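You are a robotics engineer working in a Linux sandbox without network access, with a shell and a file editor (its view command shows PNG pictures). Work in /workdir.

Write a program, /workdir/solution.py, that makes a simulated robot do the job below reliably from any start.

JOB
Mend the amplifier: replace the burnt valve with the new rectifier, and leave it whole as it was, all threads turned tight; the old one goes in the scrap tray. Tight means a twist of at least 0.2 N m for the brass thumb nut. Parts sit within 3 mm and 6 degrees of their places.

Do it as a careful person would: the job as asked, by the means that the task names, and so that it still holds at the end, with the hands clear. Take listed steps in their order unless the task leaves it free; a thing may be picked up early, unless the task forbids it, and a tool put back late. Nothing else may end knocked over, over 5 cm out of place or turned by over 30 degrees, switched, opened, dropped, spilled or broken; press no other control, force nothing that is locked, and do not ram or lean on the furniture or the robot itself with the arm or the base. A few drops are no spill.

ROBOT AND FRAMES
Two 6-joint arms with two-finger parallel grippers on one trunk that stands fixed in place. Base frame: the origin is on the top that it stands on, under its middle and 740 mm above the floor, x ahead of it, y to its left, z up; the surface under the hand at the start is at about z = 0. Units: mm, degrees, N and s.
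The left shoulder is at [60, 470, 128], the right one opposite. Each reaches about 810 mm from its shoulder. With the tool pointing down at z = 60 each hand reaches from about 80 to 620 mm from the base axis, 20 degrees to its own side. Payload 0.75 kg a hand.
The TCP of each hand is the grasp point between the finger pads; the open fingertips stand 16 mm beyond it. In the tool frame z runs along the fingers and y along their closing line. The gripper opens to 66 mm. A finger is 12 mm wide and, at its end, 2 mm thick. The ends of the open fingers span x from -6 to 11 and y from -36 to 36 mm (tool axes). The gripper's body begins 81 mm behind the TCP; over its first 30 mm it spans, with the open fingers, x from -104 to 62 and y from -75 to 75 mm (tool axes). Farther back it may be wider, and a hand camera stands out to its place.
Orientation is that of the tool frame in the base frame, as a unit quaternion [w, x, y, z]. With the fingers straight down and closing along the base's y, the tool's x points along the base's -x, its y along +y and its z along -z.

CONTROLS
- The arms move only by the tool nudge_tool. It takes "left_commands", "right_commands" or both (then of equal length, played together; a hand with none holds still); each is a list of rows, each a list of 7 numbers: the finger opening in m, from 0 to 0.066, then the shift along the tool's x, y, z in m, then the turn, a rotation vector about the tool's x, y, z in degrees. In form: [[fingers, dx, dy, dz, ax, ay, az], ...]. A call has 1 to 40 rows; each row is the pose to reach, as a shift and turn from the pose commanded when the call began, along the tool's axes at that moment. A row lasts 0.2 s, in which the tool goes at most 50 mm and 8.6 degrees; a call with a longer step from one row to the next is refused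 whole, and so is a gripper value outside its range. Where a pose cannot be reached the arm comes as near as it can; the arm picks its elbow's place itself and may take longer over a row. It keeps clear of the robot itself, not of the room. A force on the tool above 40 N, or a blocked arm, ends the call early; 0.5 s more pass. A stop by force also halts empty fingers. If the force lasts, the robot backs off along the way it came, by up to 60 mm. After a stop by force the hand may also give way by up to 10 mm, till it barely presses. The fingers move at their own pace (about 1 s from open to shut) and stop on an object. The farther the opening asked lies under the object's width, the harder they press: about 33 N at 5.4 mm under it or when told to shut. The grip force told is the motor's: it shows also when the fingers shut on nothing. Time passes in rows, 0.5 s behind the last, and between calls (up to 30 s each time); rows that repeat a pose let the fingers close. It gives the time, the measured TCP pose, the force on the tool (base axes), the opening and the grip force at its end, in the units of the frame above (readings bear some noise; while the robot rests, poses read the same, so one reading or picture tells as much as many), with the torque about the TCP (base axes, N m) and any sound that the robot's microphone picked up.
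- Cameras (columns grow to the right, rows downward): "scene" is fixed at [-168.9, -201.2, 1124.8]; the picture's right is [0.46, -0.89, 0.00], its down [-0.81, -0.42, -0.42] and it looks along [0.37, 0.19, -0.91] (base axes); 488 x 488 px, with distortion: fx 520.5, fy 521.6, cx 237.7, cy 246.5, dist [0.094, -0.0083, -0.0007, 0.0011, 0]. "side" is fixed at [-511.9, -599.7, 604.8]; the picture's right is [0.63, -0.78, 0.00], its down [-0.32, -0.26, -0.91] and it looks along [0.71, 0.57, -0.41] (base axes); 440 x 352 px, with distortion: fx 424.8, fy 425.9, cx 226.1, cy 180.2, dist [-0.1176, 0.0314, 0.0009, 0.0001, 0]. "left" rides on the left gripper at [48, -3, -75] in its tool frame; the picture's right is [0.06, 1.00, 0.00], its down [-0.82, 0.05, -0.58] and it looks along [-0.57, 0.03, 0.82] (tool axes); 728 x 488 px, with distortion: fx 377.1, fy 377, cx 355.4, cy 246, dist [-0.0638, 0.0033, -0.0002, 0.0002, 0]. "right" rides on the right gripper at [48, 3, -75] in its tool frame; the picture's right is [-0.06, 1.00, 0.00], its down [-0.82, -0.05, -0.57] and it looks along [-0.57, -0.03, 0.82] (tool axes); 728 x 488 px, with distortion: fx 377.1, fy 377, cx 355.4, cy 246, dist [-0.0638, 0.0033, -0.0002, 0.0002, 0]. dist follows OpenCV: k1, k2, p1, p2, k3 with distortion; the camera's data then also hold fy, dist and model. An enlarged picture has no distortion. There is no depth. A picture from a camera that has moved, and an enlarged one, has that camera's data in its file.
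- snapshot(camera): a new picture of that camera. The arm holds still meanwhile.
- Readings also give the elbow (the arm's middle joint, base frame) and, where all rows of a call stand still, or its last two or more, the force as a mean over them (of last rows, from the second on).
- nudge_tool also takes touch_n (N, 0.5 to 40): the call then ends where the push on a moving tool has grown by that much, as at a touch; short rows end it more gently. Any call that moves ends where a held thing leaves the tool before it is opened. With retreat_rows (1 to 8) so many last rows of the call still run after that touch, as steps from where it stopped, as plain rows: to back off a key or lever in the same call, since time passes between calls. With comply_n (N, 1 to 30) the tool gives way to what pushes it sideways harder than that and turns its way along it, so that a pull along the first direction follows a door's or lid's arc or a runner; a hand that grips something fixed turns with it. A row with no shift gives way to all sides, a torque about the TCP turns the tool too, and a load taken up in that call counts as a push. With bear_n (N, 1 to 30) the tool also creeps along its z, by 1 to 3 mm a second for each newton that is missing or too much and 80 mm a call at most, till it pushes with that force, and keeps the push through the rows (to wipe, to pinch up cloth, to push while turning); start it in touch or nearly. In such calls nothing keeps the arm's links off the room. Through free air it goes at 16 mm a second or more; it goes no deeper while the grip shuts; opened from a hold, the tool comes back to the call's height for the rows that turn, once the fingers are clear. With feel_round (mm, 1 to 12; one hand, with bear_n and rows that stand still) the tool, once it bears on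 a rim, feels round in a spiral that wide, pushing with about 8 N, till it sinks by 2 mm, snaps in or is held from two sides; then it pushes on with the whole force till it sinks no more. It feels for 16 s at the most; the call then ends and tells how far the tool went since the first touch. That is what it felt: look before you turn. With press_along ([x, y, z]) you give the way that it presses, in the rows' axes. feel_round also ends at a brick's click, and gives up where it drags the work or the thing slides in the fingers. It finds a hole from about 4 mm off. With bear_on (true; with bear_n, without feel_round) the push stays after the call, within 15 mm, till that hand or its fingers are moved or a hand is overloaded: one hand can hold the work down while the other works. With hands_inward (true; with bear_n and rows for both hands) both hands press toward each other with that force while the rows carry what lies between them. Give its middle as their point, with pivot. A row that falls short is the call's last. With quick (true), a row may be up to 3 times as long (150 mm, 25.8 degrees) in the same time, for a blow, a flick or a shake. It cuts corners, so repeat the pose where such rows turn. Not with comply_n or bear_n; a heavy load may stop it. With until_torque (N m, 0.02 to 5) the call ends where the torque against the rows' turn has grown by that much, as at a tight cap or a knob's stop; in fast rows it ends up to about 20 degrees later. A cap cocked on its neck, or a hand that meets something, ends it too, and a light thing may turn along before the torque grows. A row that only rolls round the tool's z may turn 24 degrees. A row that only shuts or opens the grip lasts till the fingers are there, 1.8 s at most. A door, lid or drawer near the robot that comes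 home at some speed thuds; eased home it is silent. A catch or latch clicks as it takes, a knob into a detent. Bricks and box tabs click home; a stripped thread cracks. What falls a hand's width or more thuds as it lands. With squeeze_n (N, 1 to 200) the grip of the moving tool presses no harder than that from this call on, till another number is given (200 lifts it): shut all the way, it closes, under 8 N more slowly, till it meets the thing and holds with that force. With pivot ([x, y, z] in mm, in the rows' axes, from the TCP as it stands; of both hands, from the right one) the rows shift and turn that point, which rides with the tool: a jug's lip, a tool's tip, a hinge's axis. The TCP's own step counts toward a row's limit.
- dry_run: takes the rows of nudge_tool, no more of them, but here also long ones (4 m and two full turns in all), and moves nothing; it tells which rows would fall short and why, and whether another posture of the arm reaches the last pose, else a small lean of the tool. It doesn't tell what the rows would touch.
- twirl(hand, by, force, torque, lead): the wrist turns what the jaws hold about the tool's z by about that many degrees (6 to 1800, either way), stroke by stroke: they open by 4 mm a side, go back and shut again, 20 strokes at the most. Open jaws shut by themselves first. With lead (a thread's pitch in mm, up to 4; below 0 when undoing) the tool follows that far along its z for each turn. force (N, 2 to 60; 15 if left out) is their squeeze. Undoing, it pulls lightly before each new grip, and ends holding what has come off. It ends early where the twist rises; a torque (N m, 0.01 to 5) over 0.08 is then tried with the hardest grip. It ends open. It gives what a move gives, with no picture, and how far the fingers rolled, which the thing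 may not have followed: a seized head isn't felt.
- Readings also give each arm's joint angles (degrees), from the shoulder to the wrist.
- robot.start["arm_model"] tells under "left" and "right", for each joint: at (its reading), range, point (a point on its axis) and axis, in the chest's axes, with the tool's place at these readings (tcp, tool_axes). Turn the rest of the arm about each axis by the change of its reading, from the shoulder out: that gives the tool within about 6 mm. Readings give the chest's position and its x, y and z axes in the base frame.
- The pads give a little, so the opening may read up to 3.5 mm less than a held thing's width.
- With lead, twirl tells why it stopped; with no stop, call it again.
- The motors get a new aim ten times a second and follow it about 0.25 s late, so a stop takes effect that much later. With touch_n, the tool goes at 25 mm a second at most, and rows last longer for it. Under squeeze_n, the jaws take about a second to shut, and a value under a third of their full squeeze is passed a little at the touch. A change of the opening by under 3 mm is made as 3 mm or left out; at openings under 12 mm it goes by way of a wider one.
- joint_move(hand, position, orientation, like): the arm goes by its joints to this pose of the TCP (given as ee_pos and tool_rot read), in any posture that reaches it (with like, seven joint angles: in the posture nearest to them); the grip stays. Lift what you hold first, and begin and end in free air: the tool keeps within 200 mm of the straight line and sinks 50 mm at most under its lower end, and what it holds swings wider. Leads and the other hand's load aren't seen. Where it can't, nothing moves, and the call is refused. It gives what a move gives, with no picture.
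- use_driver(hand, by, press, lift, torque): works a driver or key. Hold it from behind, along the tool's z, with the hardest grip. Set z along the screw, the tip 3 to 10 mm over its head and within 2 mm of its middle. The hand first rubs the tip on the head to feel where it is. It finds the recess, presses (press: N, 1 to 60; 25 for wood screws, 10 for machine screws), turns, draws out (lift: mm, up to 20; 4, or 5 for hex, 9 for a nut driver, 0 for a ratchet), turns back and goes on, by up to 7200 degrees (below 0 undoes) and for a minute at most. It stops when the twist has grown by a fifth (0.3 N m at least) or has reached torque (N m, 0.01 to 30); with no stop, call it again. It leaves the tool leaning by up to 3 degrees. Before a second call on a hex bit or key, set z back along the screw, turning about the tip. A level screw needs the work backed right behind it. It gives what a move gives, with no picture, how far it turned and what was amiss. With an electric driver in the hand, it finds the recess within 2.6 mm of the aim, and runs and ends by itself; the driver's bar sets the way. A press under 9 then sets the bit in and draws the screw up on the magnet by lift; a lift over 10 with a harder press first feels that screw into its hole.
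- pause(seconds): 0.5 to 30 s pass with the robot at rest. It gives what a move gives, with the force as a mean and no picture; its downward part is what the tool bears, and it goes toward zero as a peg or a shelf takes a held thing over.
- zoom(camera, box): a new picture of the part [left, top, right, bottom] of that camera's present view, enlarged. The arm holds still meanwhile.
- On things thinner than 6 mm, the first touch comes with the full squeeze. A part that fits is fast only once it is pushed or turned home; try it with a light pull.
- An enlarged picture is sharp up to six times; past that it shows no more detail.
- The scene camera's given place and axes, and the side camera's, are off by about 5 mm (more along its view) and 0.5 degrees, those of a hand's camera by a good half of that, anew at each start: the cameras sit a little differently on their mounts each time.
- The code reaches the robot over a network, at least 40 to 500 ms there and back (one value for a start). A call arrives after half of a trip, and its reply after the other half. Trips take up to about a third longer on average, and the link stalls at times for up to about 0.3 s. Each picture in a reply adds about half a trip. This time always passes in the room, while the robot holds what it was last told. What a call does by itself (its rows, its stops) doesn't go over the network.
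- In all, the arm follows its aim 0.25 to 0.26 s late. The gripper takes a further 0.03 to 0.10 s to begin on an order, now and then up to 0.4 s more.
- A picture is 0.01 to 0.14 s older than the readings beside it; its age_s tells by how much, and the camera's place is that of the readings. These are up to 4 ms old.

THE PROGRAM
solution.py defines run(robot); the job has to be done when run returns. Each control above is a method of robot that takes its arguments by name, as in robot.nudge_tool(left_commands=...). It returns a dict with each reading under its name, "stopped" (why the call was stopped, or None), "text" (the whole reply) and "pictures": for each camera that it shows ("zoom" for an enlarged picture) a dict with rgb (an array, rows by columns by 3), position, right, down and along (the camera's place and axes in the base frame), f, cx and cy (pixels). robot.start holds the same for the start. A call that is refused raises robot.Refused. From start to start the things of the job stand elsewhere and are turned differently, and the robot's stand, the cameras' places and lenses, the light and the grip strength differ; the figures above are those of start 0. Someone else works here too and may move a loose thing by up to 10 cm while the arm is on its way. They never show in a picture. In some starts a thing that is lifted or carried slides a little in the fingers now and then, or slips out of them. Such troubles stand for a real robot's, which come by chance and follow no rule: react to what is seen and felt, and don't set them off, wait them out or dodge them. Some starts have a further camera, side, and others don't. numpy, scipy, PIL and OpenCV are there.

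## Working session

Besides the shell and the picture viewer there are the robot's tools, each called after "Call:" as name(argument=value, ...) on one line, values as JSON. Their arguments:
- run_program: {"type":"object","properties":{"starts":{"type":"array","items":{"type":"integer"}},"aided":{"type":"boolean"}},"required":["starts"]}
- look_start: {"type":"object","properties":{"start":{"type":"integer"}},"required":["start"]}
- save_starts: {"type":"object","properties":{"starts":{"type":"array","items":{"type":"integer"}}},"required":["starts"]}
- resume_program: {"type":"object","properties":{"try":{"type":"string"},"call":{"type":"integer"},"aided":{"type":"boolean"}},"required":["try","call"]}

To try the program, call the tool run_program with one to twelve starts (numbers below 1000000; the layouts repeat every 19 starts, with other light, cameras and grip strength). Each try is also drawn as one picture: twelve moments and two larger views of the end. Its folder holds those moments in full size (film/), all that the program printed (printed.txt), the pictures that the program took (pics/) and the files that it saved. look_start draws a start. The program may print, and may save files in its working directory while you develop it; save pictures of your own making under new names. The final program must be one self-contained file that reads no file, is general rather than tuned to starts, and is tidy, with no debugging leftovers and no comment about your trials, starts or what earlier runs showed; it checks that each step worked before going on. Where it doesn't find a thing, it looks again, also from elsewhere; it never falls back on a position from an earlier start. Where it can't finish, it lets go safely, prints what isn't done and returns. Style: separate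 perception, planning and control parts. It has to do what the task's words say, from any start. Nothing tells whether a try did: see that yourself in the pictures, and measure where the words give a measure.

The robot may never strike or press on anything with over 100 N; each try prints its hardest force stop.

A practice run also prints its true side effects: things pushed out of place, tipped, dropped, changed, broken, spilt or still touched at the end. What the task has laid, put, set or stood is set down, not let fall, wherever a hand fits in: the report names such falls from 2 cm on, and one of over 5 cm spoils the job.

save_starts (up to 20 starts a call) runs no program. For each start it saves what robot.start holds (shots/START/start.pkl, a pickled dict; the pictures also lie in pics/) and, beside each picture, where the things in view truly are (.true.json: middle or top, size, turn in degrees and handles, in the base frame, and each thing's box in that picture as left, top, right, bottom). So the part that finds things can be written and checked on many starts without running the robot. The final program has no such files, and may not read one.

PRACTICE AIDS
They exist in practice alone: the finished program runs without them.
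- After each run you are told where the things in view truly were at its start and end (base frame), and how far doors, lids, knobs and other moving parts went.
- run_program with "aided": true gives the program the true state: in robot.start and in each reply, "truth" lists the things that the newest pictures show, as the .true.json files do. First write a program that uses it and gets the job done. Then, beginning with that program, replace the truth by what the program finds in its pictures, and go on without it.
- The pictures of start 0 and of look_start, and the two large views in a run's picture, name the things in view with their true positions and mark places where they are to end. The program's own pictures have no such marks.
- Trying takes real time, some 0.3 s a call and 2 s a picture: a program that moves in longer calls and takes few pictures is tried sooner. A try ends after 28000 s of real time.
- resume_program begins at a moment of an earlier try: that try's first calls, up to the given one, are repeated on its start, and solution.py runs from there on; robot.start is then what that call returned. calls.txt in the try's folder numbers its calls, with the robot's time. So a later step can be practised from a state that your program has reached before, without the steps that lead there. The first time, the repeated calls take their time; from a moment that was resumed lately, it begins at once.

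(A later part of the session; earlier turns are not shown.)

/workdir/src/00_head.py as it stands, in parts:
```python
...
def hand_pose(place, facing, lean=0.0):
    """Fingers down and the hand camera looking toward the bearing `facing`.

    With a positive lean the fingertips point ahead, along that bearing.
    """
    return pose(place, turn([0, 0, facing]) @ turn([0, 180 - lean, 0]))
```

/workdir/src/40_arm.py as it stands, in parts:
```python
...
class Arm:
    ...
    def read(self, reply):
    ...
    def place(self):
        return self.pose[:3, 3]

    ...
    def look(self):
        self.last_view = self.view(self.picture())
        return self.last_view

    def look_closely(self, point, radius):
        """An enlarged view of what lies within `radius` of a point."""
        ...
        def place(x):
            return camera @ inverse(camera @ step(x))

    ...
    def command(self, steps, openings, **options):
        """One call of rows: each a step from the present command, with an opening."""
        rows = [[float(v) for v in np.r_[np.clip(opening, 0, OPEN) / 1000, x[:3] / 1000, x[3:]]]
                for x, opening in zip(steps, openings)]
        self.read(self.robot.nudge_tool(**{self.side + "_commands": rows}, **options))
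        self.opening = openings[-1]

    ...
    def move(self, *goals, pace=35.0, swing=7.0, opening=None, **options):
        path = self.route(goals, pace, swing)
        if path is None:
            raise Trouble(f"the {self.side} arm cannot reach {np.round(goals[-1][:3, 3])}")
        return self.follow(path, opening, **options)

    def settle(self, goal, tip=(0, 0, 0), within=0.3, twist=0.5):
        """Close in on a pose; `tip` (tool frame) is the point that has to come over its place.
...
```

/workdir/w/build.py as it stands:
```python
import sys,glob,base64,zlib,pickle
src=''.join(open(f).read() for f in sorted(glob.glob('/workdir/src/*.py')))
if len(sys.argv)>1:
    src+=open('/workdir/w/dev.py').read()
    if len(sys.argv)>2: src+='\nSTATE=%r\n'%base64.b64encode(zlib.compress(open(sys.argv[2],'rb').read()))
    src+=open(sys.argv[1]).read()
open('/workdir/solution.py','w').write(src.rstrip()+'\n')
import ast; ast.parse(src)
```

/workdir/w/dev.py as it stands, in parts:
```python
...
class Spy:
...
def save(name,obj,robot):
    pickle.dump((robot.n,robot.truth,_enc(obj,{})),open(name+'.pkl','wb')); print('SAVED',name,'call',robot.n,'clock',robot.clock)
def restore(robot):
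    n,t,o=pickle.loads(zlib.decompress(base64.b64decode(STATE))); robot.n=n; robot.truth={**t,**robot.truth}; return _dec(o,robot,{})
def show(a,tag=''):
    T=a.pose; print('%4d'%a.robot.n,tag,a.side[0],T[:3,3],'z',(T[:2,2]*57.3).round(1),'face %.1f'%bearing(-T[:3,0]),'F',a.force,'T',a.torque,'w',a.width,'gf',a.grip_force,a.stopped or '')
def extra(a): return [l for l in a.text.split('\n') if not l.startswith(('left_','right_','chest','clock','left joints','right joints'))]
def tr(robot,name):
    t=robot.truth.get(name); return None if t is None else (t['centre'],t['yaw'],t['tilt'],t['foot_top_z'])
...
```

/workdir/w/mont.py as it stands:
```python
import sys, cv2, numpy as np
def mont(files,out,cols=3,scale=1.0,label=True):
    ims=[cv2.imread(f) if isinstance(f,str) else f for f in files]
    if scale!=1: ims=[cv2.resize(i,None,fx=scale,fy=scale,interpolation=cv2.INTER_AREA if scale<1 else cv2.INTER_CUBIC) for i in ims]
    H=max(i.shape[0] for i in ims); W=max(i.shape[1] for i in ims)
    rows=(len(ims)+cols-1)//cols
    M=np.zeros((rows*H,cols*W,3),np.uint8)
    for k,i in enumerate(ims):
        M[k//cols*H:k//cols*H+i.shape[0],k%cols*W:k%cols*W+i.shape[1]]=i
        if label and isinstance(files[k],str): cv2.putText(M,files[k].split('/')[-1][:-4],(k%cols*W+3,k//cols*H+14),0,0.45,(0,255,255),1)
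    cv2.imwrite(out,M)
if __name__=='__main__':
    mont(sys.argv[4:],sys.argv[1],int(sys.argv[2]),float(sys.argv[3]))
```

Call:
resume_program(try="007_start0", call=71, aided=true)

```text
start 0: the program ran to its end; ended at 135 s after 77 calls; force stops 0; side effects: none; picture: runs/010_start0/film.png
truly, at the start (base frame, mm): valve cage middle [165.0, -40.0, 103.0], turned -90.0 degrees; output valve middle [165.0, 6.0, 99.0], turned -90.0 degrees; output valve middle [165.0, -86.0, 99.0], turned -90.0 degrees; rectifier middle [88.0, 211.0, 14.0], turned -136.0 degrees; brass thumb nut middle [165.0, 72.0, 60.0], turned -90.0 degrees; brass thumb nut middle [165.0, -152.0, 60.0], turned -90.0 degrees; burnt valve middle [165.0, -40.0, 99.0], turned -90.0 degrees; amp scrap top [265.0, -320.0, 4.0], turned -90.0 degrees; scrap tray middle [265.0, -320.0, 15.0], turned -90.0 degrees; leaflet middle [402.0, 215.0, 133.0], turned -90.0 degrees; amplifier chassis middle [205.0, -40.0, 56.0], turned -90.0 degrees; valve stand middle [235.0, 190.0, 9.0], turned -90.0 degrees; valve socket carton middle [515.0, -500.0, 40.0], turned -94.0 degrees; mixed part carton middle [505.0, 760.0, 50.0], turned -93.0 degrees
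truly, at the end (base frame, mm): valve cage middle [165.0, -40.0, 103.0], turned -90.0 degrees; output valve middle [165.0, 6.0, 99.0], turned -90.0 degrees; output valve middle [165.0, -86.0, 99.0], turned -90.0 degrees; rectifier middle [88.0, 211.0, 14.0], turned -136.0 degrees; brass thumb nut middle [165.0, 72.0, 60.0], turned -90.0 degrees; brass thumb nut middle [165.0, -152.0, 60.0], turned -90.0 degrees; burnt valve middle [165.0, -40.0, 99.0], turned -90.0 degrees; amp scrap top [265.0, -320.0, 4.0], turned -90.0 degrees; amplifier chassis middle [205.0, -40.0, 56.0], turned -90.0 degrees; valve stand middle [235.0, 190.0, 9.0], turned -90.0 degrees; scrap tray middle [265.0, -320.0, 15.0], turned -90.0 degrees; leaflet middle [402.0, 215.0, 133.0], turned -90.0 degrees; valve socket carton middle [515.0, -500.0, 40.0], turned -94.0 degrees
]
settle [-0.45  0.53 -2.36  0.29  0.08  0.12] 7 0.64 [ 0.15 -0.59  1.35 -0.18 -0.06 -0.02]
settle [-0.66  2.25 -1.91  0.75  0.17 -0.05] 1 0.27 [-0.01  0.26 -0.58  0.01 -0.01 -0.03]
True 0.93 211 [ 0.14 -0.05  0.15 -0.04 -0.03 -0.07]
 106 down l [  0.67 110.75  73.46] z [ 0.  -0.1] face -90.0 F [ 0.6 -1.3  3. ] T [ 0.12  0.06 -0.06] w 40.0 gf 0.1 
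 112 settled l [ -0.22 112.65  70.44] z [-0.   0.2] face -90.0 F [-1.5  5.8  2.9] T [-0.56 -0.1  -0.06] w 40.0 gf 0.0 
SAVED s2 call 112 clock 105.2
 116 roll 5 l [  0.22 109.84  72.65] z [ 0.3 -0.4] face -85.4 F [ 0.3  2.5 -2.8] T [ 0.05  0.03 -0.06] w 40.0 gf 0.1 
      lag [ 0.18 -0.43 -0.24 -0.06  0.03  0.35]
 117 roll 10 l [  0.36 110.26  72.2 ] z [-0.  -0.5] face -80.2 F [ 1.1 -7.5 -0.6] T [ 0.08  0.01 -0.05] w 40.0 gf 0.1 
      lag [-0.22 -0.43  0.35  0.08  0.03  0.27]
 118 roll 15 l [ -0.1  112.72  71.57] z [-0.1  0.1] face -74.9 F [0.2 2.1 0.9] T [-0.11  0.02 -0.06] w 40.0 gf 0.0 
      lag [ 0.28  0.43  0.29 -0.08  0.02  0.25]
 119 roll 20 l [  0.66 113.1   72.13] z [0.  0.4] face -70.2 F [-1.6 10.   0.3] T [-0.31 -0.12 -0.31] w 40.0 gf 0.1 
      lag [ 0.28  0.38 -0.26 -0.08  0.02  0.35]
 120 roll 25 l [ -2.7  115.34  72.32] z [-0.2  0.8] face -65.9 F [-0.3  3.9  2.8] T [-0.62 -0.21 -0.61] w 39.7 gf 0.1 
      lag [ 0.13 -0.31  0.2   0.07 -0.03  0.27]
 121 roll 30 l [ -6.28 117.29  72.52] z [-0.5  1.3] face -61.8 F [-7.  23.1 10.6] T [-1.94 -0.39 -1.35] w 39.1 gf 0.1 
      lag [-0.25  0.59 -0.33  0.07 -0.03  0.27]
 133 roll -5 l [ -0.86 112.29  70.96] z [-0.1  0.2] face -94.7 F [-0.3  0.7 -3. ] T [0.07 0.03 0.12] w 40.0 gf 0.1 
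      lag [ 0.22 -0.48 -0.35 -0.08 -0.03 -0.27]
 134 roll -10 l [ -0.18 110.82  72.36] z [ 0.  -0.1] face -100.4 F [-0.6  1.5 -3.4] T [-0.09 -0.05  0.07] w 40.0 gf 0.1 
      lag [-0.28 -0.46 -0.26 -0.08 -0.02 -0.27]
 135 roll -15 l [ -0.21 111.56  71.77] z [-0.  -0.2] face -104.9 F [ 0.3 -8.8 -0.8] T [ 0.1  -0.01  0.06] w 40.0 gf 0.1 
      lag [-0.26 -0.42  0.3  -0.12 -0.02 -0.29]
 136 roll -20 l [ -0.48 112.8   71.66] z [-0.1  0.1] face -110.2 F [-0.2 -0.4 -3.1] T [ 0.13 -0.01  0.09] w 40.0 gf 0.1 
      lag [-0.25 -0.39 -0.4  -0.08  0.03 -0.15]
 137 roll -25 l [  2.96 114.28  71.81] z [0.2 0.4] face -114.2 F [-2.2  8.4  0.9] T [-0.63 -0.06  0.3 ] w 39.4 gf 0.0 
      lag [-0.25  0.44 -0.38 -0.08 -0.03 -0.27]
 138 roll -30 l [  6.8  116.36  72.2 ] z [0.1 0.7] face -119.0 F [ 0.7 16.4  3.4] T [-1.13 -0.05  0.45] w 39.4 gf 0.0 
      lag [ 0.25  0.46 -0.35  0.08 -0.03 -0.35]
```

```bash
cd /workdir && cat runs/010_start0/printed.txt; ls runs/010_start0/pics/*.png | tail -9;  python3 w/mont.py w/a.png 3 0.8 $(ls runs/010_start0/pics/*.png | tail -9)
```

```text
settle [ 8.19  2.79 -1.96  0.75  0.08  1.1 ] 7 0.95 [-0.53  0.72 -1.02  0.2   0.26  0.17]
settle [ 1.75  0.83 -1.04  0.25  0.12  0.3 ] 5 0.27 [-0.13  0.25 -0.14 -0.08 -0.   -0.39]
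settle [-1.12 -0.84  1.17 -0.24 -0.06 -0.3 ] 6 0.36 [0.35 0.04 1.15 0.23 0.04 0.13]
settle [-0.45  0.53 -2.36  0.29  0.08  0.12] 7 0.64 [ 0.15 -0.59  1.35 -0.18 -0.06 -0.02]
settle [-0.66  2.25 -1.91  0.75  0.17 -0.05] 1 0.27 [-0.01  0.26 -0.58  0.01 -0.01 -0.03]
True 0.93 211 [ 0.14 -0.05  0.15 -0.04 -0.03 -0.07]
 106 down l [  0.67 110.75  73.46] z [ 0.  -0.1] face -90.0 F [ 0.6 -1.3  3. ] T [ 0.12  0.06 -0.06] w 40.0 gf 0.1 
 112 settled l [ -0.22 112.65  70.44] z [-0.   0.2] face -90.0 F [-1.5  5.8  2.9] T [-0.56 -0.1  -0.06] w 40.0 gf 0.0 
SAVED s2 call 112 clock 105.2
 116 roll 5 l [  0.22 109.84  72.65] z [ 0.3 -0.4] face -85.4 F [ 0.3  2.5 -2.8] T [ 0.05  0.03 -0.06] w 40.0 gf 0.1 
      lag [ 0.18 -0.43 -0.24 -0.06  0.03  0.35]
 117 roll 10 l [  0.36 110.26  72.2 ] z [-0.  -0.5] face -80.2 F [ 1.1 -7.5 -0.6] T [ 0.08  0.01 -0.05] w 40.0 gf 0.1 
      lag [-0.22 -0.43  0.35  0.08  0.03  0.27]
 118 roll 15 l [ -0.1  112.72  71.57] z [-0.1  0.1] face -74.9 F [0.2 2.1 0.9] T [-0.11  0.02 -0.06] w 40.0 gf 0.0 
      lag [ 0.28  0.43  0.29 -0.08  0.02  0.25]
 119 roll 20 l [  0.66 113.1   72.13] z [0.  0.4] face -70.2 F [-1.6 10.   0.3] T [-0.31 -0.12 -0.31] w 40.0 gf 0.1 
      lag [ 0.28  0.38 -0.26 -0.08  0.02  0.35]
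 120 roll 25 l [ -2.7  115.34  72.32] z [-0.2  0.8] face -65.9 F [-0.3  3.9  2.8] T [-0.62 -0.21 -0.61] w 39.7 gf 0.1 
      lag [ 0.13 -0.31  0.2   0.07 -0.03  0.27]
 121 roll 30 l [ -6.28 117.29  72.52] z [-0.5  1.3] face -61.8 F [-7.  23.1 10.6] T [-1.94 -0.39 -1.35] w 39.1 gf 0.1 
      lag [-0.25  0.59 -0.33  0.07 -0.03  0.27]
 133 roll -5 l [ -0.86 112.29  70.96] z [-0.1  0.2] face -94.7 F [-0.3  0.7 -3. ] T [0.07 0.03 0.12] w 40.0 gf 0.1 
      lag [ 0.22 -0.48 -0.35 -0.08 -0.03 -0.27]
 134 roll -10 l [ -0.18 110.82  72.36] z [ 0.  -0.1] face -100.4 F [-0.6  1.5 -3.4] T [-0.09 -0.05  0.07] w 40.0 gf 0.1 
      lag [-0.28 -0.46 -0.26 -0.08 -0.02 -0.27]
 135 roll -15 l [ -0.21 111.56  71.77] z [-0.  -0.2] face -104.9 F [ 0.3 -8.8 -0.8] T [ 0.1  -0.01  0.06] w 40.0 gf 0.1 
      lag [-0.26 -0.42  0.3  -0.12 -0.02 -0.29]
 136 roll -20 l [ -0.48 112.8   71.66] z [-0.1  0.1] face -110.2 F [-0.2 -0.4 -3.1] T [ 0.13 -0.01  0.09] w 40.0 gf 0.1 
      lag [-0.25 -0.39 -0.4  -0.08  0.03 -0.15]
 137 roll -25 l [  2.96 114.28  71.81] z [0.2 0.4] face -114.2 F [-2.2  8.4  0.9] T [-0.63 -0.06  0.3 ] w 39.4 gf 0.0 
      lag [-0.25  0.44 -0.38 -0.08 -0.03 -0.27]
 138 roll -30 l [  6.8  116.36  72.2 ] z [0.1 0.7] face -119.0 F [ 0.7 16.4  3.4] T [-1.13 -0.05  0.45] w 39.4 gf 0.0 
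      lag [ 0.25  0.46 -0.35  0.08 -0.03 -0.35]
runs/010_start0/pics/123_left.png
runs/010_start0/pics/124_zoom.png
runs/010_start0/pics/133_left.png
runs/010_start0/pics/134_zoom.png
runs/010_start0/pics/135_zoom.png
runs/010_start0/pics/143_zoom.png
runs/010_start0/pics/144_left.png
runs/010_start0/pics/162_zoom.png
runs/010_start0/pics/163_left.png
```

View /workdir/w/a.png

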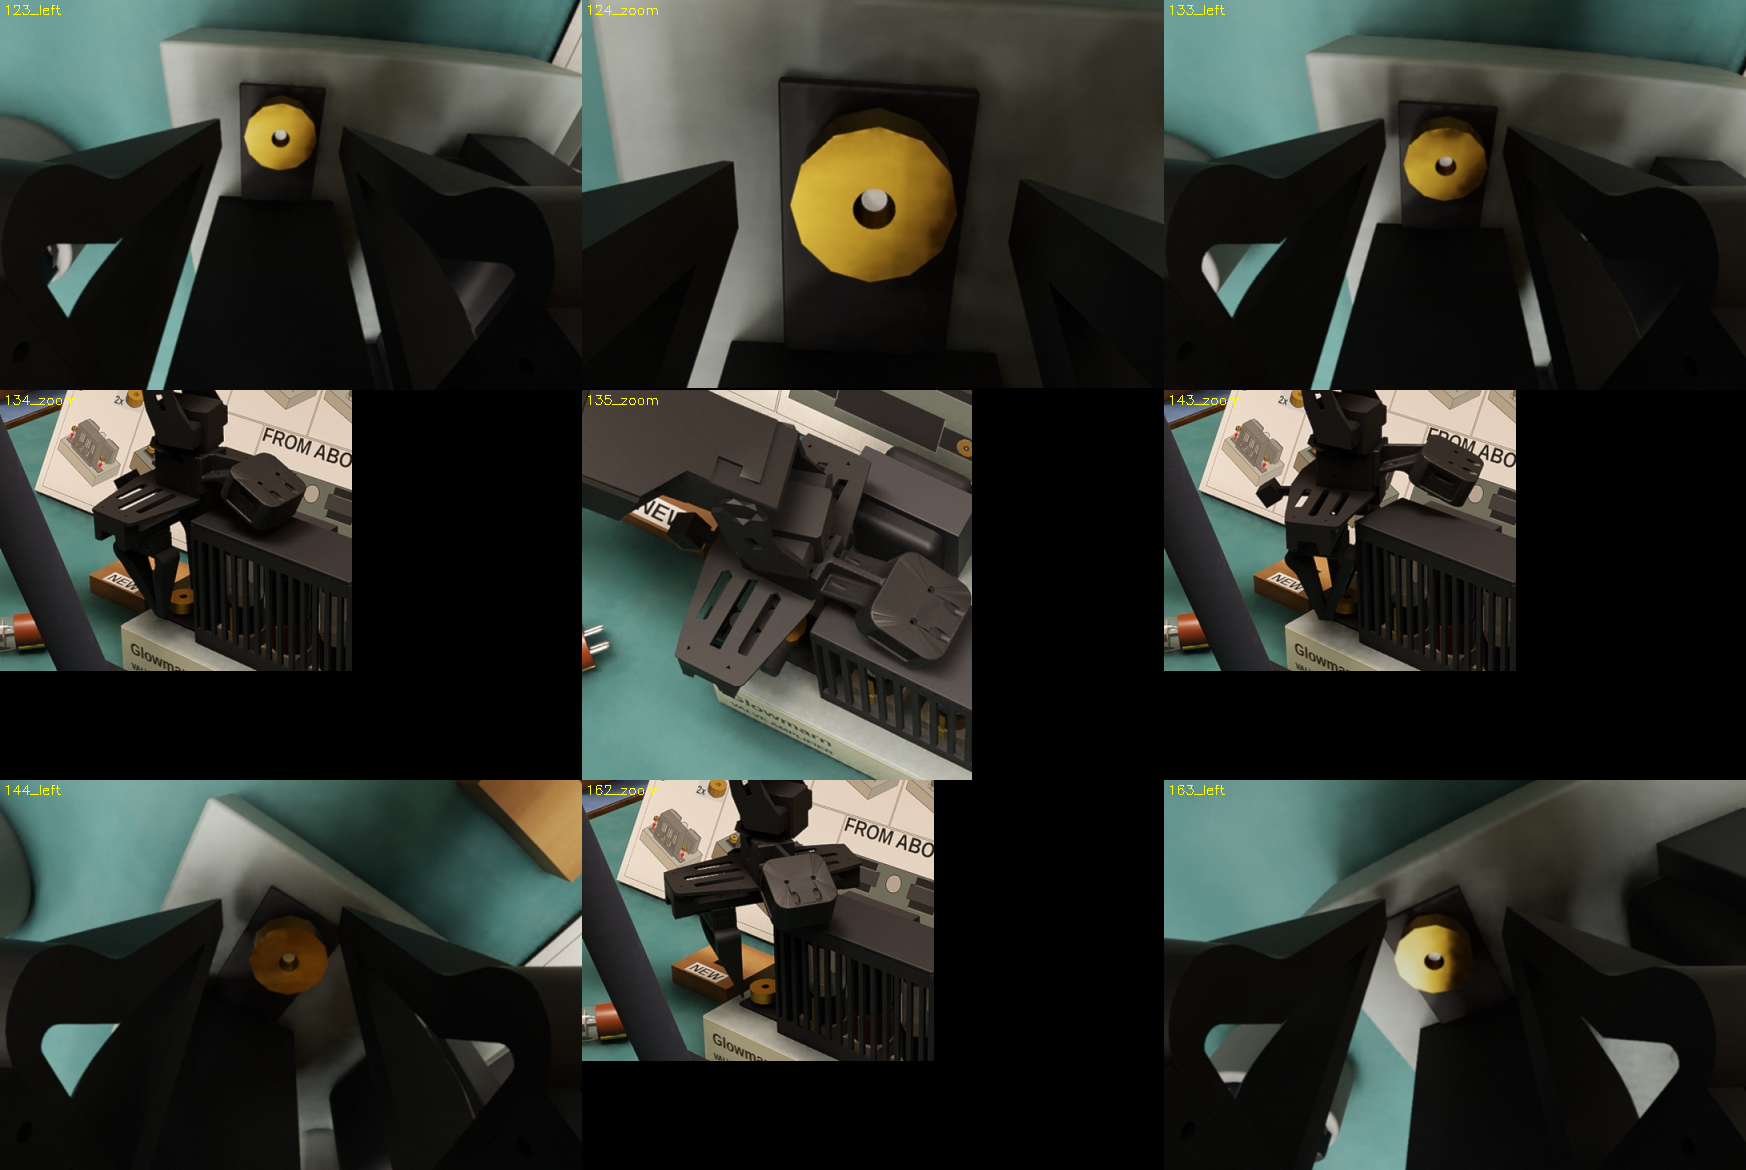

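```bash
cd /workdir && cp runs/010_start0/s2.pkl w/s2.pkl && cat > w/e.py <<'EOF'
def run(robot):
    robot=Spy(robot); A,amp,arms,C=restore(robot); L,R=arms
    for a in arms: a.read(robot.start)
    a=L; f=-90
    T=hand_pose([0,112,71.5],f-15); a.move(T,opening=33); a.settle(T,(0,0,10)); show(a,'ready')
    def rows(seq,**kw):
        a.command([np.array([0,0,0,0,0,r]) for w,r in seq],[w for w,r in seq],**kw)
    rows([(0,0),(0,0)],squeeze_n=25); show(a,'grip')
    for k in range(10):
        rows([(0,-3)]); show(a,'turn')
    print(a.text)
    a.look(); print(tr(robot,'nut+1'))
    for k in range(11):
        t0=robot.clock
        rows([(33,0),(33,15),(33,30),(33,30),(0,30),(0,15),(0,0),(0,0)]); show(a,'stroke %.1fs'%(robot.clock-t0)); 
        if k%3==1: a.look_closely([0,112,62],30); print(tr(robot,'nut+1'))
    rows([(33,0),(33,15),(33,30),(33,30)])
    save('s3',(A,amp,arms,C),robot)
    t0=robot.clock; r=robot.twirl(hand='left',by=-30,force=20); a.read(r); show(a,'twirl %.1fs'%(robot.clock-t0)); print(extra(a))
    a.look_closely([0,112,62],30); print(tr(robot,'nut+1'))
EOF
python3 w/build.py w/e.py w/s2.pkl
```

```text
(no output)
```

Call:
resume_program(try="010_start0", call=112, aided=true)

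```text
start 0: the program ran to its end; ended at 167 s after 38 calls; force stops 0; side effects: none; picture: runs/011_start0/film.png
truly, at the start (base frame, mm): valve cage middle [165.0, -40.0, 103.0], turned -90.0 degrees; output valve middle [165.0, 6.0, 99.0], turned -90.0 degrees; output valve middle [165.0, -86.0, 99.0], turned -90.0 degrees; rectifier middle [88.0, 211.0, 14.0], turned -136.0 degrees; brass thumb nut middle [165.0, 72.0, 60.0], turned -90.0 degrees; brass thumb nut middle [165.0, -152.0, 60.0], turned -90.0 degrees; burnt valve middle [165.0, -40.0, 99.0], turned -90.0 degrees; amp scrap top [265.0, -320.0, 4.0], turned -90.0 degrees; scrap tray middle [265.0, -320.0, 15.0], turned -90.0 degrees; leaflet middle [402.0, 215.0, 133.0], turned -90.0 degrees; amplifier chassis middle [205.0, -40.0, 56.0], turned -90.0 degrees; valve stand middle [235.0, 190.0, 9.0], turned -90.0 degrees; valve socket carton middle [515.0, -500.0, 40.0], turned -94.0 degrees; mixed part carton middle [505.0, 760.0, 50.0], turned -93.0 degrees
truly, at the end (base frame, mm): valve cage middle [165.0, -40.0, 103.0], turned -90.0 degrees; output valve middle [165.0, 6.0, 99.0], turned -90.0 degrees; output valve middle [165.0, -86.0, 99.0], turned -90.0 degrees; rectifier middle [88.0, 211.0, 14.0], turned -136.0 degrees; brass thumb nut middle [165.0, 72.0, 61.0], turned -67.0 degrees; brass thumb nut middle [165.0, -152.0, 60.0], turned -90.0 degrees; burnt valve middle [165.0, -40.0, 99.0], turned -90.0 degrees; amp scrap top [265.0, -320.0, 4.0], turned -90.0 degrees; amplifier chassis middle [205.0, -40.0, 56.0], turned -90.0 degrees; valve stand middle [235.0, 190.0, 9.0], turned -90.0 degrees; scrap tray middle [265.0, -320.0, 15.0], turned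 -90.0 degrees; leaflet middle [402.0, 215.0, 133.0], turned -90.0 degrees; valve socket carton middle [515.0, -500.0, 40.0], turned -94.0 degrees
, 0.024]
left_force: [0.3, 3.0, -0.7]
left_ft_torque: [-0.14, -0.02, -0.18]
left_grip_width: 23.5
left_gripper_force: 21.9
left_joint angles: [76.1, 16.6, 0.0, 98.4, -3.2, 65.9, 1.5]
left_elbow: [94.0, 331.1, 399.1]
right_ee_pos: [317.4, -359.1, 217.3]
right_tool_rot: [0.006, -0.537, 0.843, 0.0]
right_force: [-0.3, 0.2, -0.1]
right_ft_torque: [0.01, -0.01, -0.06]
right_grip_width: 66.1
right_gripper_force: 0.0
right_joint angles: [23.3, -15.2, 0.0, 108.3, 0.0, 86.4, -41.7]
right_elbow: [40.0, -478.0, 433.0]
left joints allow a turn about the tool's z of: [170.0, -170.0]
chest position: [0.1, 0.1, 127.9]
chest axes: [[1.0, 0.0, 0.0], [0.0, 1.0, 0.0], [0.0, 0.0, 1.0]]
([165.0, 72.0, 60.0], -60.0, 0, [53.0, 66.0])
 133 stroke 3.5s l [  0.16 112.34  74.11] z [0.2 0.1] face -75.6 F [ 0.9 -2.6  0. ] T [ 0.27 -0.05 -0.14] w 24.6 gf 22.4 
 134 stroke 3.2s l [  0.19 111.56  74.33] z [ 0.2 -0.1] face -75.0 F [ 1.2 -2.7 -0.4] T [ 0.18  0.24 -0.06] w 22.9 gf 21.4 
([165.0, 72.0, 60.0], -4.0, 0, [53.0, 66.0])
 136 stroke 3.4s l [  0.61 110.38  74.63] z [ 0.4 -0.4] face -75.4 F [ 1.5 -0.2 -0.7] T [-0.1  -0.06 -0.13] w 24.1 gf 21.8 
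 137 stroke 3.2s l [  0.6  110.48  74.92] z [ 0.4 -0.4] face -75.3 F [ 1.5 -3.1 -0.5] T [ 0.07  0.25 -0.12] w 24.4 gf 22.3 
 138 stroke 3.2s l [  0.5  110.46  75.42] z [ 0.4 -0.4] face -75.5 F [ 1.1 -0.1 -0.4] T [-0.03  0.12 -0.12] w 22.9 gf 22.9 
([165.0, 72.0, 60.0], 84.0, 0, [53.0, 66.0])
 140 stroke 3.6s l [  0.49 110.57  75.63] z [ 0.4 -0.4] face -75.2 F [ 0.9 -1.9 -0.4] T [-0.01 -0.06 -0.16] w 24.4 gf 22.1 
 141 stroke 3.2s l [  0.61 109.97  75.83] z [ 0.5 -0.6] face -75.5 F [ 1.1 -3.4  0.3] T [ 0.1  -0.03 -0.11] w 24.4 gf 22.7 
 142 stroke 3.2s l [  0.83 109.49  75.73] z [ 0.6 -0.7] face -75.4 F [ 0.4 -0.8 -0.4] T [-0.08  0.03 -0.1 ] w 22.9 gf 22.7 
([165.0, 72.0, 60.0], 173.0, 0, [54.0, 67.0])
 144 stroke 3.9s l [  0.5  110.27  75.83] z [ 0.4 -0.5] face -75.1 F [ 1.3  0.2 -0.8] T [ 0.04  0.02 -0.06] w 24.4 gf 22.1 
 145 stroke 3.2s l [  0.62 109.59  76.04] z [ 0.6 -0.7] face -75.9 F [ 0.  -0.9 -0.2] T [-0.02 -0.23 -0.15] w 24.4 gf 22.9 
 146 stroke 3.3s l [  0.49 110.38  76.33] z [ 0.5 -0.5] face -75.1 F [0.9 0.1 0. ] T [ 0.05  0.02 -0.08] w 22.9 gf 22.4 
([165.0, 72.0, 60.0], -98.0, 0, [54.0, 67.0])
SAVED s3 call 148 clock 161.4
 149 twirl 5.8s l [  0.64 109.46  76.55] z [ 0.4 -0.8] face -75.2 F [ 1.6 -4.2 -0.9] T [ 0.09 -0.05 -0.1 ] w 38.3 gf 0.1 
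['fingers rolled: -30.0', 'strokes: 1']
([165.0, 72.0, 61.0], -67.0, 0, [54.0, 67.0])
```

```bash
cd /workdir && cat runs/011_start0/printed.txt;  python3 w/mont.py w/a.png 3 0.6 $(ls runs/011_start0/pics/*.png | tail -6)
```

```text
 120 ready l [  0.55 111.68  73.43] z [0.1 0.1] face -104.8 F [-0.6  2.6 -3.2] T [-0.09  0.03  0.01] w 33.1 gf 0.0 
 121 grip l [  0.34 111.59  73.52] z [0.1 0.1] face -105.0 F [-1.3  1.5  0.5] T [-0.08  0.03  0.08] w 23.5 gf 21.9 
 122 turn l [  0.35 111.72  73.52] z [0.1 0.2] face -102.8 F [ 0.1  3.4 -0.7] T [-0.1  -0.02 -0.18] w 23.5 gf 22.5 
 123 turn l [  0.37 111.76  73.52] z [0.1 0.2] face -99.4 F [ 2.  -2.1  0.1] T [ 0.14  0.24 -0.11] w 23.5 gf 21.9 
 124 turn l [  0.39 111.79  73.53] z [0.1 0.1] face -96.2 F [ 1.8 -2.  -0.8] T [ 0.12  0.17 -0.11] w 23.5 gf 22.4 
 125 turn l [  0.31 111.82  73.52] z [0.1 0.1] face -93.6 F [0.3 2.5 0.5] T [-0.13  0.03 -0.15] w 23.5 gf 22.6 
 126 turn l [  0.32 111.87  73.52] z [0.2 0.1] face -90.4 F [ 1.  -2.  -0.6] T [ 0.13  0.18 -0.13] w 23.5 gf 22.1 
 127 turn l [  0.34 111.9   73.62] z [0.2 0.1] face -87.6 F [0.3 1.8 0.4] T [-0.12  0.   -0.14] w 23.5 gf 22.4 
 128 turn l [  0.35 111.94  73.63] z [0.2 0.1] face -84.3 F [ 2.  -1.7 -0.5] T [ 0.11  0.12 -0.07] w 23.5 gf 21.9 
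 129 turn l [  0.26 111.98  73.62] z [0.2 0.1] face -81.3 F [ 0.7 -1.6  0.6] T [ 0.14  0.17 -0.12] w 23.5 gf 22.5 
 130 turn l [  0.27 112.03  73.62] z [0.2 0.1] face -78.2 F [ 1.5 -1.7 -0.2] T [ 0.11  0.19 -0.13] w 23.5 gf 22.4 
 131 turn l [  0.28 112.06  73.62] z [0.2 0.1] face -75.3 F [ 0.3  3.  -0.7] T [-0.14 -0.02 -0.18] w 23.5 gf 21.9 
clock: 122.7
left_ee_pos: [168.8, 72.4, 72.5]
left_tool_rot: [0.011, 0.614, 0.789, 0.024]
left_force: [0.3, 3.0, -0.7]
left_ft_torque: [-0.14, -0.02, -0.18]
left_grip_width: 23.5
left_gripper_force: 21.9
left_joint angles: [76.1, 16.6, 0.0, 98.4, -3.2, 65.9, 1.5]
left_elbow: [94.0, 331.1, 399.1]
right_ee_pos: [317.4, -359.1, 217.3]
right_tool_rot: [0.006, -0.537, 0.843, 0.0]
right_force: [-0.3, 0.2, -0.1]
right_ft_torque: [0.01, -0.01, -0.06]
right_grip_width: 66.1
right_gripper_force: 0.0
right_joint angles: [23.3, -15.2, 0.0, 108.3, 0.0, 86.4, -41.7]
right_elbow: [40.0, -478.0, 433.0]
left joints allow a turn about the tool's z of: [170.0, -170.0]
chest position: [0.1, 0.1, 127.9]
chest axes: [[1.0, 0.0, 0.0], [0.0, 1.0, 0.0], [0.0, 0.0, 1.0]]
([165.0, 72.0, 60.0], -60.0, 0, [53.0, 66.0])
 133 stroke 3.5s l [  0.16 112.34  74.11] z [0.2 0.1] face -75.6 F [ 0.9 -2.6  0. ] T [ 0.27 -0.05 -0.14] w 24.6 gf 22.4 
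 134 stroke 3.2s l [  0.19 111.56  74.33] z [ 0.2 -0.1] face -75.0 F [ 1.2 -2.7 -0.4] T [ 0.18  0.24 -0.06] w 22.9 gf 21.4 
([165.0, 72.0, 60.0], -4.0, 0, [53.0, 66.0])
 136 stroke 3.4s l [  0.61 110.38  74.63] z [ 0.4 -0.4] face -75.4 F [ 1.5 -0.2 -0.7] T [-0.1  -0.06 -0.13] w 24.1 gf 21.8 
 137 stroke 3.2s l [  0.6  110.48  74.92] z [ 0.4 -0.4] face -75.3 F [ 1.5 -3.1 -0.5] T [ 0.07  0.25 -0.12] w 24.4 gf 22.3 
 138 stroke 3.2s l [  0.5  110.46  75.42] z [ 0.4 -0.4] face -75.5 F [ 1.1 -0.1 -0.4] T [-0.03  0.12 -0.12] w 22.9 gf 22.9 
([165.0, 72.0, 60.0], 84.0, 0, [53.0, 66.0])
 140 stroke 3.6s l [  0.49 110.57  75.63] z [ 0.4 -0.4] face -75.2 F [ 0.9 -1.9 -0.4] T [-0.01 -0.06 -0.16] w 24.4 gf 22.1 
 141 stroke 3.2s l [  0.61 109.97  75.83] z [ 0.5 -0.6] face -75.5 F [ 1.1 -3.4  0.3] T [ 0.1  -0.03 -0.11] w 24.4 gf 22.7 
 142 stroke 3.2s l [  0.83 109.49  75.73] z [ 0.6 -0.7] face -75.4 F [ 0.4 -0.8 -0.4] T [-0.08  0.03 -0.1 ] w 22.9 gf 22.7 
([165.0, 72.0, 60.0], 173.0, 0, [54.0, 67.0])
 144 stroke 3.9s l [  0.5  110.27  75.83] z [ 0.4 -0.5] face -75.1 F [ 1.3  0.2 -0.8] T [ 0.04  0.02 -0.06] w 24.4 gf 22.1 
 145 stroke 3.2s l [  0.62 109.59  76.04] z [ 0.6 -0.7] face -75.9 F [ 0.  -0.9 -0.2] T [-0.02 -0.23 -0.15] w 24.4 gf 22.9 
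 146 stroke 3.3s l [  0.49 110.38  76.33] z [ 0.5 -0.5] face -75.1 F [0.9 0.1 0. ] T [ 0.05  0.02 -0.08] w 22.9 gf 22.4 
([165.0, 72.0, 60.0], -98.0, 0, [54.0, 67.0])
SAVED s3 call 148 clock 161.4
 149 twirl 5.8s l [  0.64 109.46  76.55] z [ 0.4 -0.8] face -75.2 F [ 1.6 -4.2 -0.9] T [ 0.09 -0.05 -0.1 ] w 38.3 gf 0.1 
['fingers rolled: -30.0', 'strokes: 1']
([165.0, 72.0, 61.0], -67.0, 0, [54.0, 67.0])
```

View /workdir/w/a.png

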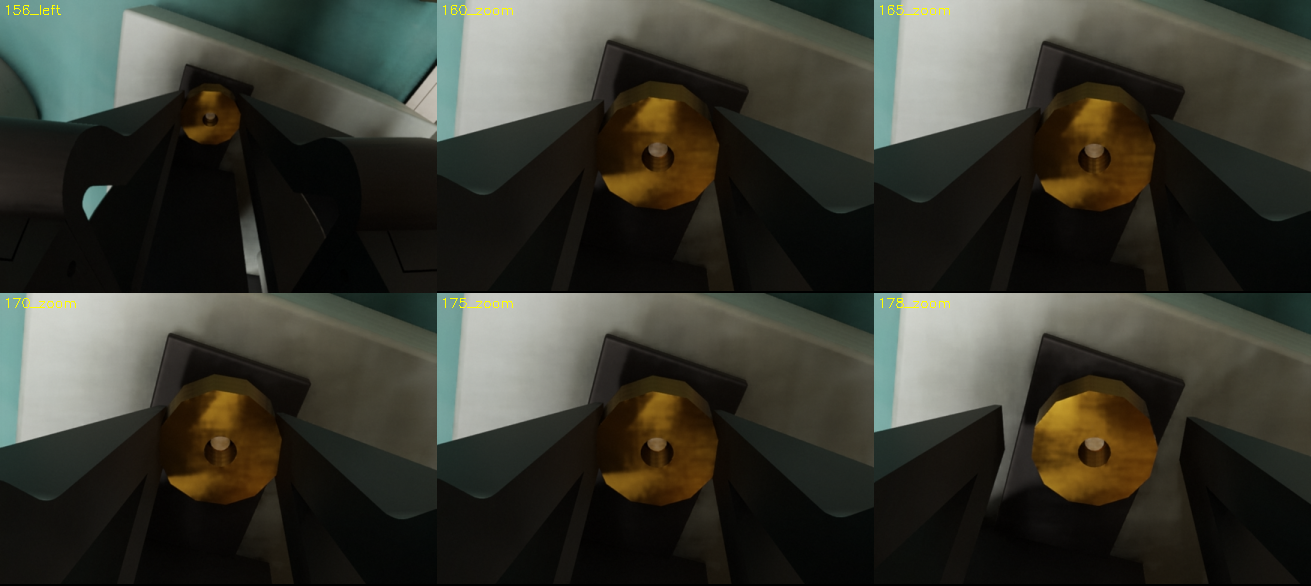

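```bash
cd /workdir && cp runs/011_start0/s3.pkl w/s3.pkl && cat > w/e.py <<'EOF'
def run(robot):
    robot=Spy(robot); A,amp,arms,C=restore(robot); L,R=arms
    for a in arms: a.read(robot.start)
    a=L; f=-90
    def rows(seq,**kw):
        a.command([np.array([0,0,0,0,0,r]) for w,r in seq],[w for w,r in seq],**kw)
    for k in range(20):
        T=hand_pose([0,112,73+0.5*k],f-15); a.move(T,opening=33,squeeze_n=200); a.settle(T,(0,0,10),within=0.8)
        t0=robot.clock
        s=[(20,0),(20,-15),(20,-30),(20,-30),(31,-30),(31,-15),(31,0)]
        rows((s+[(31,0)]*(k%2))*(5)); rows([(20,0),(20,-15),(20,-30),(20,-30)]); show(a,'6 strokes %.1fs'%(robot.clock-t0))
        z=a.place[2]; a.command([np.array([0,0,-8,0,0,0.])]*3,[20]*3); show(a,'pull'); rise=a.place[2]-z
        a.look_closely([0,112,62],30); print(k,'rise %.1f'%rise,tr(robot,'nut+1'))
        if rise>3.5: break
        a.command([np.array([0,0,8,0,0,0.])]*3,[20]*3); a.command([np.zeros(6)],[33])
    a.command([np.array([0,0,-10,0,0,0.])]*3,[20]*3); show(a,'pull'); a.look(); print(tr(robot,'nut+1'))
    save('s4',(A,amp,arms,C),robot)
EOF
python3 w/build.py w/e.py w/s3.pkl
```

```text
(no output)
```

Call:
resume_program(try="011_start0", call=148, aided=true)

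```text
start 0: the program ran to its end; ended at 463 s after 128 calls; force stops 0; side effects: none; picture: runs/012_start0/film.png
truly, at the start (base frame, mm): valve cage middle [165.0, -40.0, 103.0], turned -90.0 degrees; output valve middle [165.0, 6.0, 99.0], turned -90.0 degrees; output valve middle [165.0, -86.0, 99.0], turned -90.0 degrees; rectifier middle [88.0, 211.0, 14.0], turned -136.0 degrees; brass thumb nut middle [165.0, 72.0, 60.0], turned -90.0 degrees; brass thumb nut middle [165.0, -152.0, 60.0], turned -90.0 degrees; burnt valve middle [165.0, -40.0, 99.0], turned -90.0 degrees; amp scrap top [265.0, -320.0, 4.0], turned -90.0 degrees; scrap tray middle [265.0, -320.0, 15.0], turned -90.0 degrees; leaflet middle [402.0, 215.0, 133.0], turned -90.0 degrees; amplifier chassis middle [205.0, -40.0, 56.0], turned -90.0 degrees; valve stand middle [235.0, 190.0, 9.0], turned -90.0 degrees; valve socket carton middle [515.0, -500.0, 40.0], turned -94.0 degrees; mixed part carton middle [505.0, 760.0, 50.0], turned -93.0 degrees
truly, at the end (base frame, mm): valve cage middle [165.0, -40.0, 103.0], turned -90.0 degrees; output valve middle [165.0, 6.0, 99.0], turned -90.0 degrees; output valve middle [165.0, -86.0, 99.0], turned -90.0 degrees; rectifier middle [88.0, 211.0, 14.0], turned -136.0 degrees; brass thumb nut middle [164.0, 57.0, 60.0], turned -73.0 degrees; brass thumb nut middle [165.0, -152.0, 60.0], turned -90.0 degrees; burnt valve middle [165.0, -40.0, 99.0], turned -90.0 degrees; amp scrap top [265.0, -320.0, 4.0], turned -90.0 degrees; amplifier chassis middle [205.0, -40.0, 56.0], turned -90.0 degrees; valve stand middle [235.0, 190.0, 9.0], turned -90.0 degrees; scrap tray middle [265.0, -320.0, 15.0], turned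 -90.0 degrees; leaflet middle [402.0, 215.0, 133.0], turned -90.0 degrees; valve socket carton middle [515.0, -500.0, 40.0], turned -94.0 degrees
13] w 22.9 gf 18.2 
 212 pull l [  0.28 110.85  75.13] z [ 0.2 -0.1] face -75.8 F [  0.5   2.6 -12.9] T [-0.3  -0.09 -0.1 ] w 22.9 gf 18.3 
6 rise 0.0 ([165.0, 72.0, 64.0], -8.0, 0, [57.0, 70.0])
 219 6 strokes 14.9s l [  0.17 111.56  77.74] z [ 0.3 -0.5] face -75.9 F [1.2 0.4 0.3] T [ 0.01 -0.06 -0.12] w 24.1 gf 24.4 
 220 pull l [ -0.22 113.43  78.59] z [0.3 0.1] face -75.8 F [  1.2  -0.7 -10.3] T [-0.2  0.  -0.1] w 22.9 gf 19.6 
7 rise 0.9 ([165.0, 72.0, 64.0], 168.0, 0, [58.0, 71.0])
 227 6 strokes 13.6s l [  0.07 112.44  76.21] z [-0.5 -0.1] face -75.4 F [-0.6  1.8  0.7] T [-0.17  0.03 -0.11] w 24.4 gf 27.8 
 228 pull l [  0.06 112.46  76.21] z [-0.5  0.1] face -75.4 F [ -0.5   1.8 -12.2] T [-0.33 -0.02 -0.08] w 24.4 gf 28.3 
8 rise 0.0 ([165.0, 72.0, 65.0], -27.0, 0, [58.0, 71.0])
 236 6 strokes 14.8s l [  0.45 110.63  79.76] z [ 0.2 -0.5] face -76.2 F [1.  0.  0.1] T [ 0.06 -0.15 -0.17] w 24.1 gf 19.9 
 237 pull l [  0.11 111.9   80.16] z [-0.  -0.2] face -76.0 F [  2.3  -1.2 -12. ] T [-0.17 -0.21 -0.12] w 23.2 gf 16.4 
9 rise 0.4 ([165.0, 72.0, 65.0], 129.0, 0, [59.0, 72.0])
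 245 6 strokes 13.6s l [ -0.22 113.01  75.16] z [-0.  -0.2] face -75.8 F [ 2.1 -0.5  1.8] T [ 0.11 -0.03 -0.1 ] w 22.9 gf 18.7 
 246 pull l [ -0.26 113.11  76.35] z [-0.1  0. ] face -75.8 F [ 1.4 -0.4 -4.4] T [-0.24 -0.05 -0.1 ] w 22.9 gf 18.6 
10 rise 1.2 ([165.0, 72.0, 67.0], -56.0, 0, [60.0, 73.0])
 252 6 strokes 15.1s l [  0.05 110.64  80.04] z [ 0.3 -0.5] face -75.5 F [ 1.1 -2.5 -0.5] T [-0.1  -0.02 -0.08] w 24.4 gf 25.4 
 253 pull l [ -0.38 113.29  83.39] z [0.1 0.3] face -75.5 F [ 0.6  0.8 -4.5] T [-0.12 -0.05 -0.08] w 24.4 gf 25.6 
11 rise 3.3 ([164.0, 75.0, 69.0], 110.0, 1, [62.0, 76.0])
 262 6 strokes 14.1s l [  0.26 110.2   80.06] z [ 0.1 -0.6] face -75.5 F [ 1.6 -2.  -0.7] T [ 0.12 -0.05 -0.12] w 24.4 gf 28.1 
 263 pull l [ -0.24 112.19  82.95] z [-0.1 -0. ] face -75.4 F [ 0.8  0.4 -4.5] T [-0.1  -0.1  -0.13] w 24.4 gf 28.6 
12 rise 2.9 ([164.0, 74.0, 69.0], -71.0, 0, [62.0, 75.0])
 272 6 strokes 14.1s l [ -0.45 109.31  82.8 ] z [ 0.  -0.8] face -75.7 F [ 0.6 -1.8 -1.9] T [-0.09  0.04 -0.07] w 19.7 gf 0.1 
 273 pull l [ -0.97 111.07  86.55] z [-0.1 -0.1] face -75.7 F [ 0.3  1.3 -4.5] T [-0.1   0.06 -0.1 ] w 19.7 gf 0.0 
13 rise 3.8 ([164.0, 57.0, 60.0], -73.0, 0, [53.0, 66.0])
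 275 pull l [ -1.29 110.94  95.95] z [-0.2 -0.2] face -75.7 F [-0.2  1.1 -4. ] T [-0.08  0.   -0.04] w 19.7 gf 0.2 
([164.0, 57.0, 60.0], -73.0, 0, [53.0, 66.0])
SAVED s4 call 276 clock 463.0
```

```bash
cd /workdir && cat runs/012_start0/printed.txt;  python3 w/mont.py w/a.png 3 0.6 $(ls runs/012_start0/pics/*.png | tail -3)
```

```text
 153 6 strokes 14.0s l [ -0.85 115.14  69.61] z [-0.1  0.7] face -75.2 F [-1.5  1.   5.9] T [ 0.02  0.01 -0.19] w 23.8 gf 19.5 
 154 pull l [ -0.85 115.24  69.71] z [-0.1  0.8] face -75.1 F [-1.4  1.8 -8.6] T [-0.26 -0.02 -0.13] w 23.8 gf 20.1 
0 rise 0.1 ([165.0, 72.0, 61.0], 59.0, 0, [54.0, 67.0])
 164 6 strokes 14.8s l [  0.06 111.58  75.64] z [ 1.1 -0.4] face -75.1 F [ 0.8 -1.9 -0.2] T [-0.12 -0.03 -0.14] w 24.4 gf 28.6 
 165 pull l [ -0.07 111.97  76.23] z [ 1.  -0.2] face -74.9 F [  0.8  -1.3 -12.6] T [-0.34 -0.05 -0.11] w 24.4 gf 28.0 
1 rise 0.6 ([165.0, 72.0, 61.0], -125.0, 0, [55.0, 68.0])
 173 6 strokes 14.1s l [  0.16 111.21  74.27] z [0.6 0.1] face -74.8 F [ 0.8  0.  -0.3] T [-0.04  0.3  -0.05] w 24.1 gf 25.2 
 174 pull l [  0.16 111.21  74.36] z [0.6 0.1] face -74.8 F [ -0.5   1.1 -12.8] T [-0.28 -0.01 -0.07] w 24.1 gf 25.3 
2 rise 0.1 ([165.0, 72.0, 62.0], 51.0, 0, [55.0, 68.0])
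 182 6 strokes 14.7s l [  0.03 112.98  74.31] z [-0.2 -0.4] face -75.8 F [ 0.5 -4.7 -0.2] T [ 0.17 -0.08 -0.12] w 22.9 gf 18.8 
 183 pull l [  0.03 112.98  74.41] z [-0.2 -0.4] face -75.8 F [  0.3  -2.6 -12.6] T [-0.26 -0.09 -0.11] w 22.9 gf 18.3 
3 rise 0.1 ([165.0, 72.0, 62.0], -146.0, 0, [56.0, 69.0])
 195 6 strokes 14.2s l [  0.17 111.57  75.28] z [-0.3  0.1] face -76.0 F [-0.2  2.4 -0.2] T [-0.19  0.06 -0.17] w 24.4 gf 27.9 
 196 pull l [  0.25 111.58  75.28] z [-0.3  0.2] face -75.8 F [  0.3   2.3 -12.8] T [-0.31 -0.17 -0.17] w 24.4 gf 28.4 
4 rise -0.0 ([165.0, 72.0, 63.0], 22.0, 0, [56.0, 69.0])
 203 6 strokes 14.4s l [ -0.54 113.84  74.83] z [ 0.2 -0.1] face -76.0 F [ 1.  -2.7 -0.3] T [ 0.13  0.   -0.07] w 24.1 gf 20.2 
 204 pull l [ -0.91 115.71  75.41] z [-0.   0.5] face -75.8 F [ 1.1 -1.1 -8.8] T [-0.18 -0.11 -0.09] w 23.2 gf 16.6 
5 rise 0.6 ([165.0, 72.0, 63.0], 179.0, 0, [57.0, 70.0])
 211 6 strokes 14.2s l [  0.28 110.85  75.13] z [ 0.2 -0.1] face -75.8 F [0.9 0.5 2.9] T [ 0.19  0.15 -0.13] w 22.9 gf 18.2 
 212 pull l [  0.28 110.85  75.13] z [ 0.2 -0.1] face -75.8 F [  0.5   2.6 -12.9] T [-0.3  -0.09 -0.1 ] w 22.9 gf 18.3 
6 rise 0.0 ([165.0, 72.0, 64.0], -8.0, 0, [57.0, 70.0])
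 219 6 strokes 14.9s l [  0.17 111.56  77.74] z [ 0.3 -0.5] face -75.9 F [1.2 0.4 0.3] T [ 0.01 -0.06 -0.12] w 24.1 gf 24.4 
 220 pull l [ -0.22 113.43  78.59] z [0.3 0.1] face -75.8 F [  1.2  -0.7 -10.3] T [-0.2  0.  -0.1] w 22.9 gf 19.6 
7 rise 0.9 ([165.0, 72.0, 64.0], 168.0, 0, [58.0, 71.0])
 227 6 strokes 13.6s l [  0.07 112.44  76.21] z [-0.5 -0.1] face -75.4 F [-0.6  1.8  0.7] T [-0.17  0.03 -0.11] w 24.4 gf 27.8 
 228 pull l [  0.06 112.46  76.21] z [-0.5  0.1] face -75.4 F [ -0.5   1.8 -12.2] T [-0.33 -0.02 -0.08] w 24.4 gf 28.3 
8 rise 0.0 ([165.0, 72.0, 65.0], -27.0, 0, [58.0, 71.0])
 236 6 strokes 14.8s l [  0.45 110.63  79.76] z [ 0.2 -0.5] face -76.2 F [1.  0.  0.1] T [ 0.06 -0.15 -0.17] w 24.1 gf 19.9 
 237 pull l [  0.11 111.9   80.16] z [-0.  -0.2] face -76.0 F [  2.3  -1.2 -12. ] T [-0.17 -0.21 -0.12] w 23.2 gf 16.4 
9 rise 0.4 ([165.0, 72.0, 65.0], 129.0, 0, [59.0, 72.0])
 245 6 strokes 13.6s l [ -0.22 113.01  75.16] z [-0.  -0.2] face -75.8 F [ 2.1 -0.5  1.8] T [ 0.11 -0.03 -0.1 ] w 22.9 gf 18.7 
 246 pull l [ -0.26 113.11  76.35] z [-0.1  0. ] face -75.8 F [ 1.4 -0.4 -4.4] T [-0.24 -0.05 -0.1 ] w 22.9 gf 18.6 
10 rise 1.2 ([165.0, 72.0, 67.0], -56.0, 0, [60.0, 73.0])
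 252 6 strokes 15.1s l [  0.05 110.64  80.04] z [ 0.3 -0.5] face -75.5 F [ 1.1 -2.5 -0.5] T [-0.1  -0.02 -0.08] w 24.4 gf 25.4 
 253 pull l [ -0.38 113.29  83.39] z [0.1 0.3] face -75.5 F [ 0.6  0.8 -4.5] T [-0.12 -0.05 -0.08] w 24.4 gf 25.6 
11 rise 3.3 ([164.0, 75.0, 69.0], 110.0, 1, [62.0, 76.0])
 262 6 strokes 14.1s l [  0.26 110.2   80.06] z [ 0.1 -0.6] face -75.5 F [ 1.6 -2.  -0.7] T [ 0.12 -0.05 -0.12] w 24.4 gf 28.1 
 263 pull l [ -0.24 112.19  82.95] z [-0.1 -0. ] face -75.4 F [ 0.8  0.4 -4.5] T [-0.1  -0.1  -0.13] w 24.4 gf 28.6 
12 rise 2.9 ([164.0, 74.0, 69.0], -71.0, 0, [62.0, 75.0])
 272 6 strokes 14.1s l [ -0.45 109.31  82.8 ] z [ 0.  -0.8] face -75.7 F [ 0.6 -1.8 -1.9] T [-0.09  0.04 -0.07] w 19.7 gf 0.1 
 273 pull l [ -0.97 111.07  86.55] z [-0.1 -0.1] face -75.7 F [ 0.3  1.3 -4.5] T [-0.1   0.06 -0.1 ] w 19.7 gf 0.0 
13 rise 3.8 ([164.0, 57.0, 60.0], -73.0, 0, [53.0, 66.0])
 275 pull l [ -1.29 110.94  95.95] z [-0.2 -0.2] face -75.7 F [-0.2  1.1 -4. ] T [-0.08  0.   -0.04] w 19.7 gf 0.2 
([164.0, 57.0, 60.0], -73.0, 0, [53.0, 66.0])
SAVED s4 call 276 clock 463.0
```

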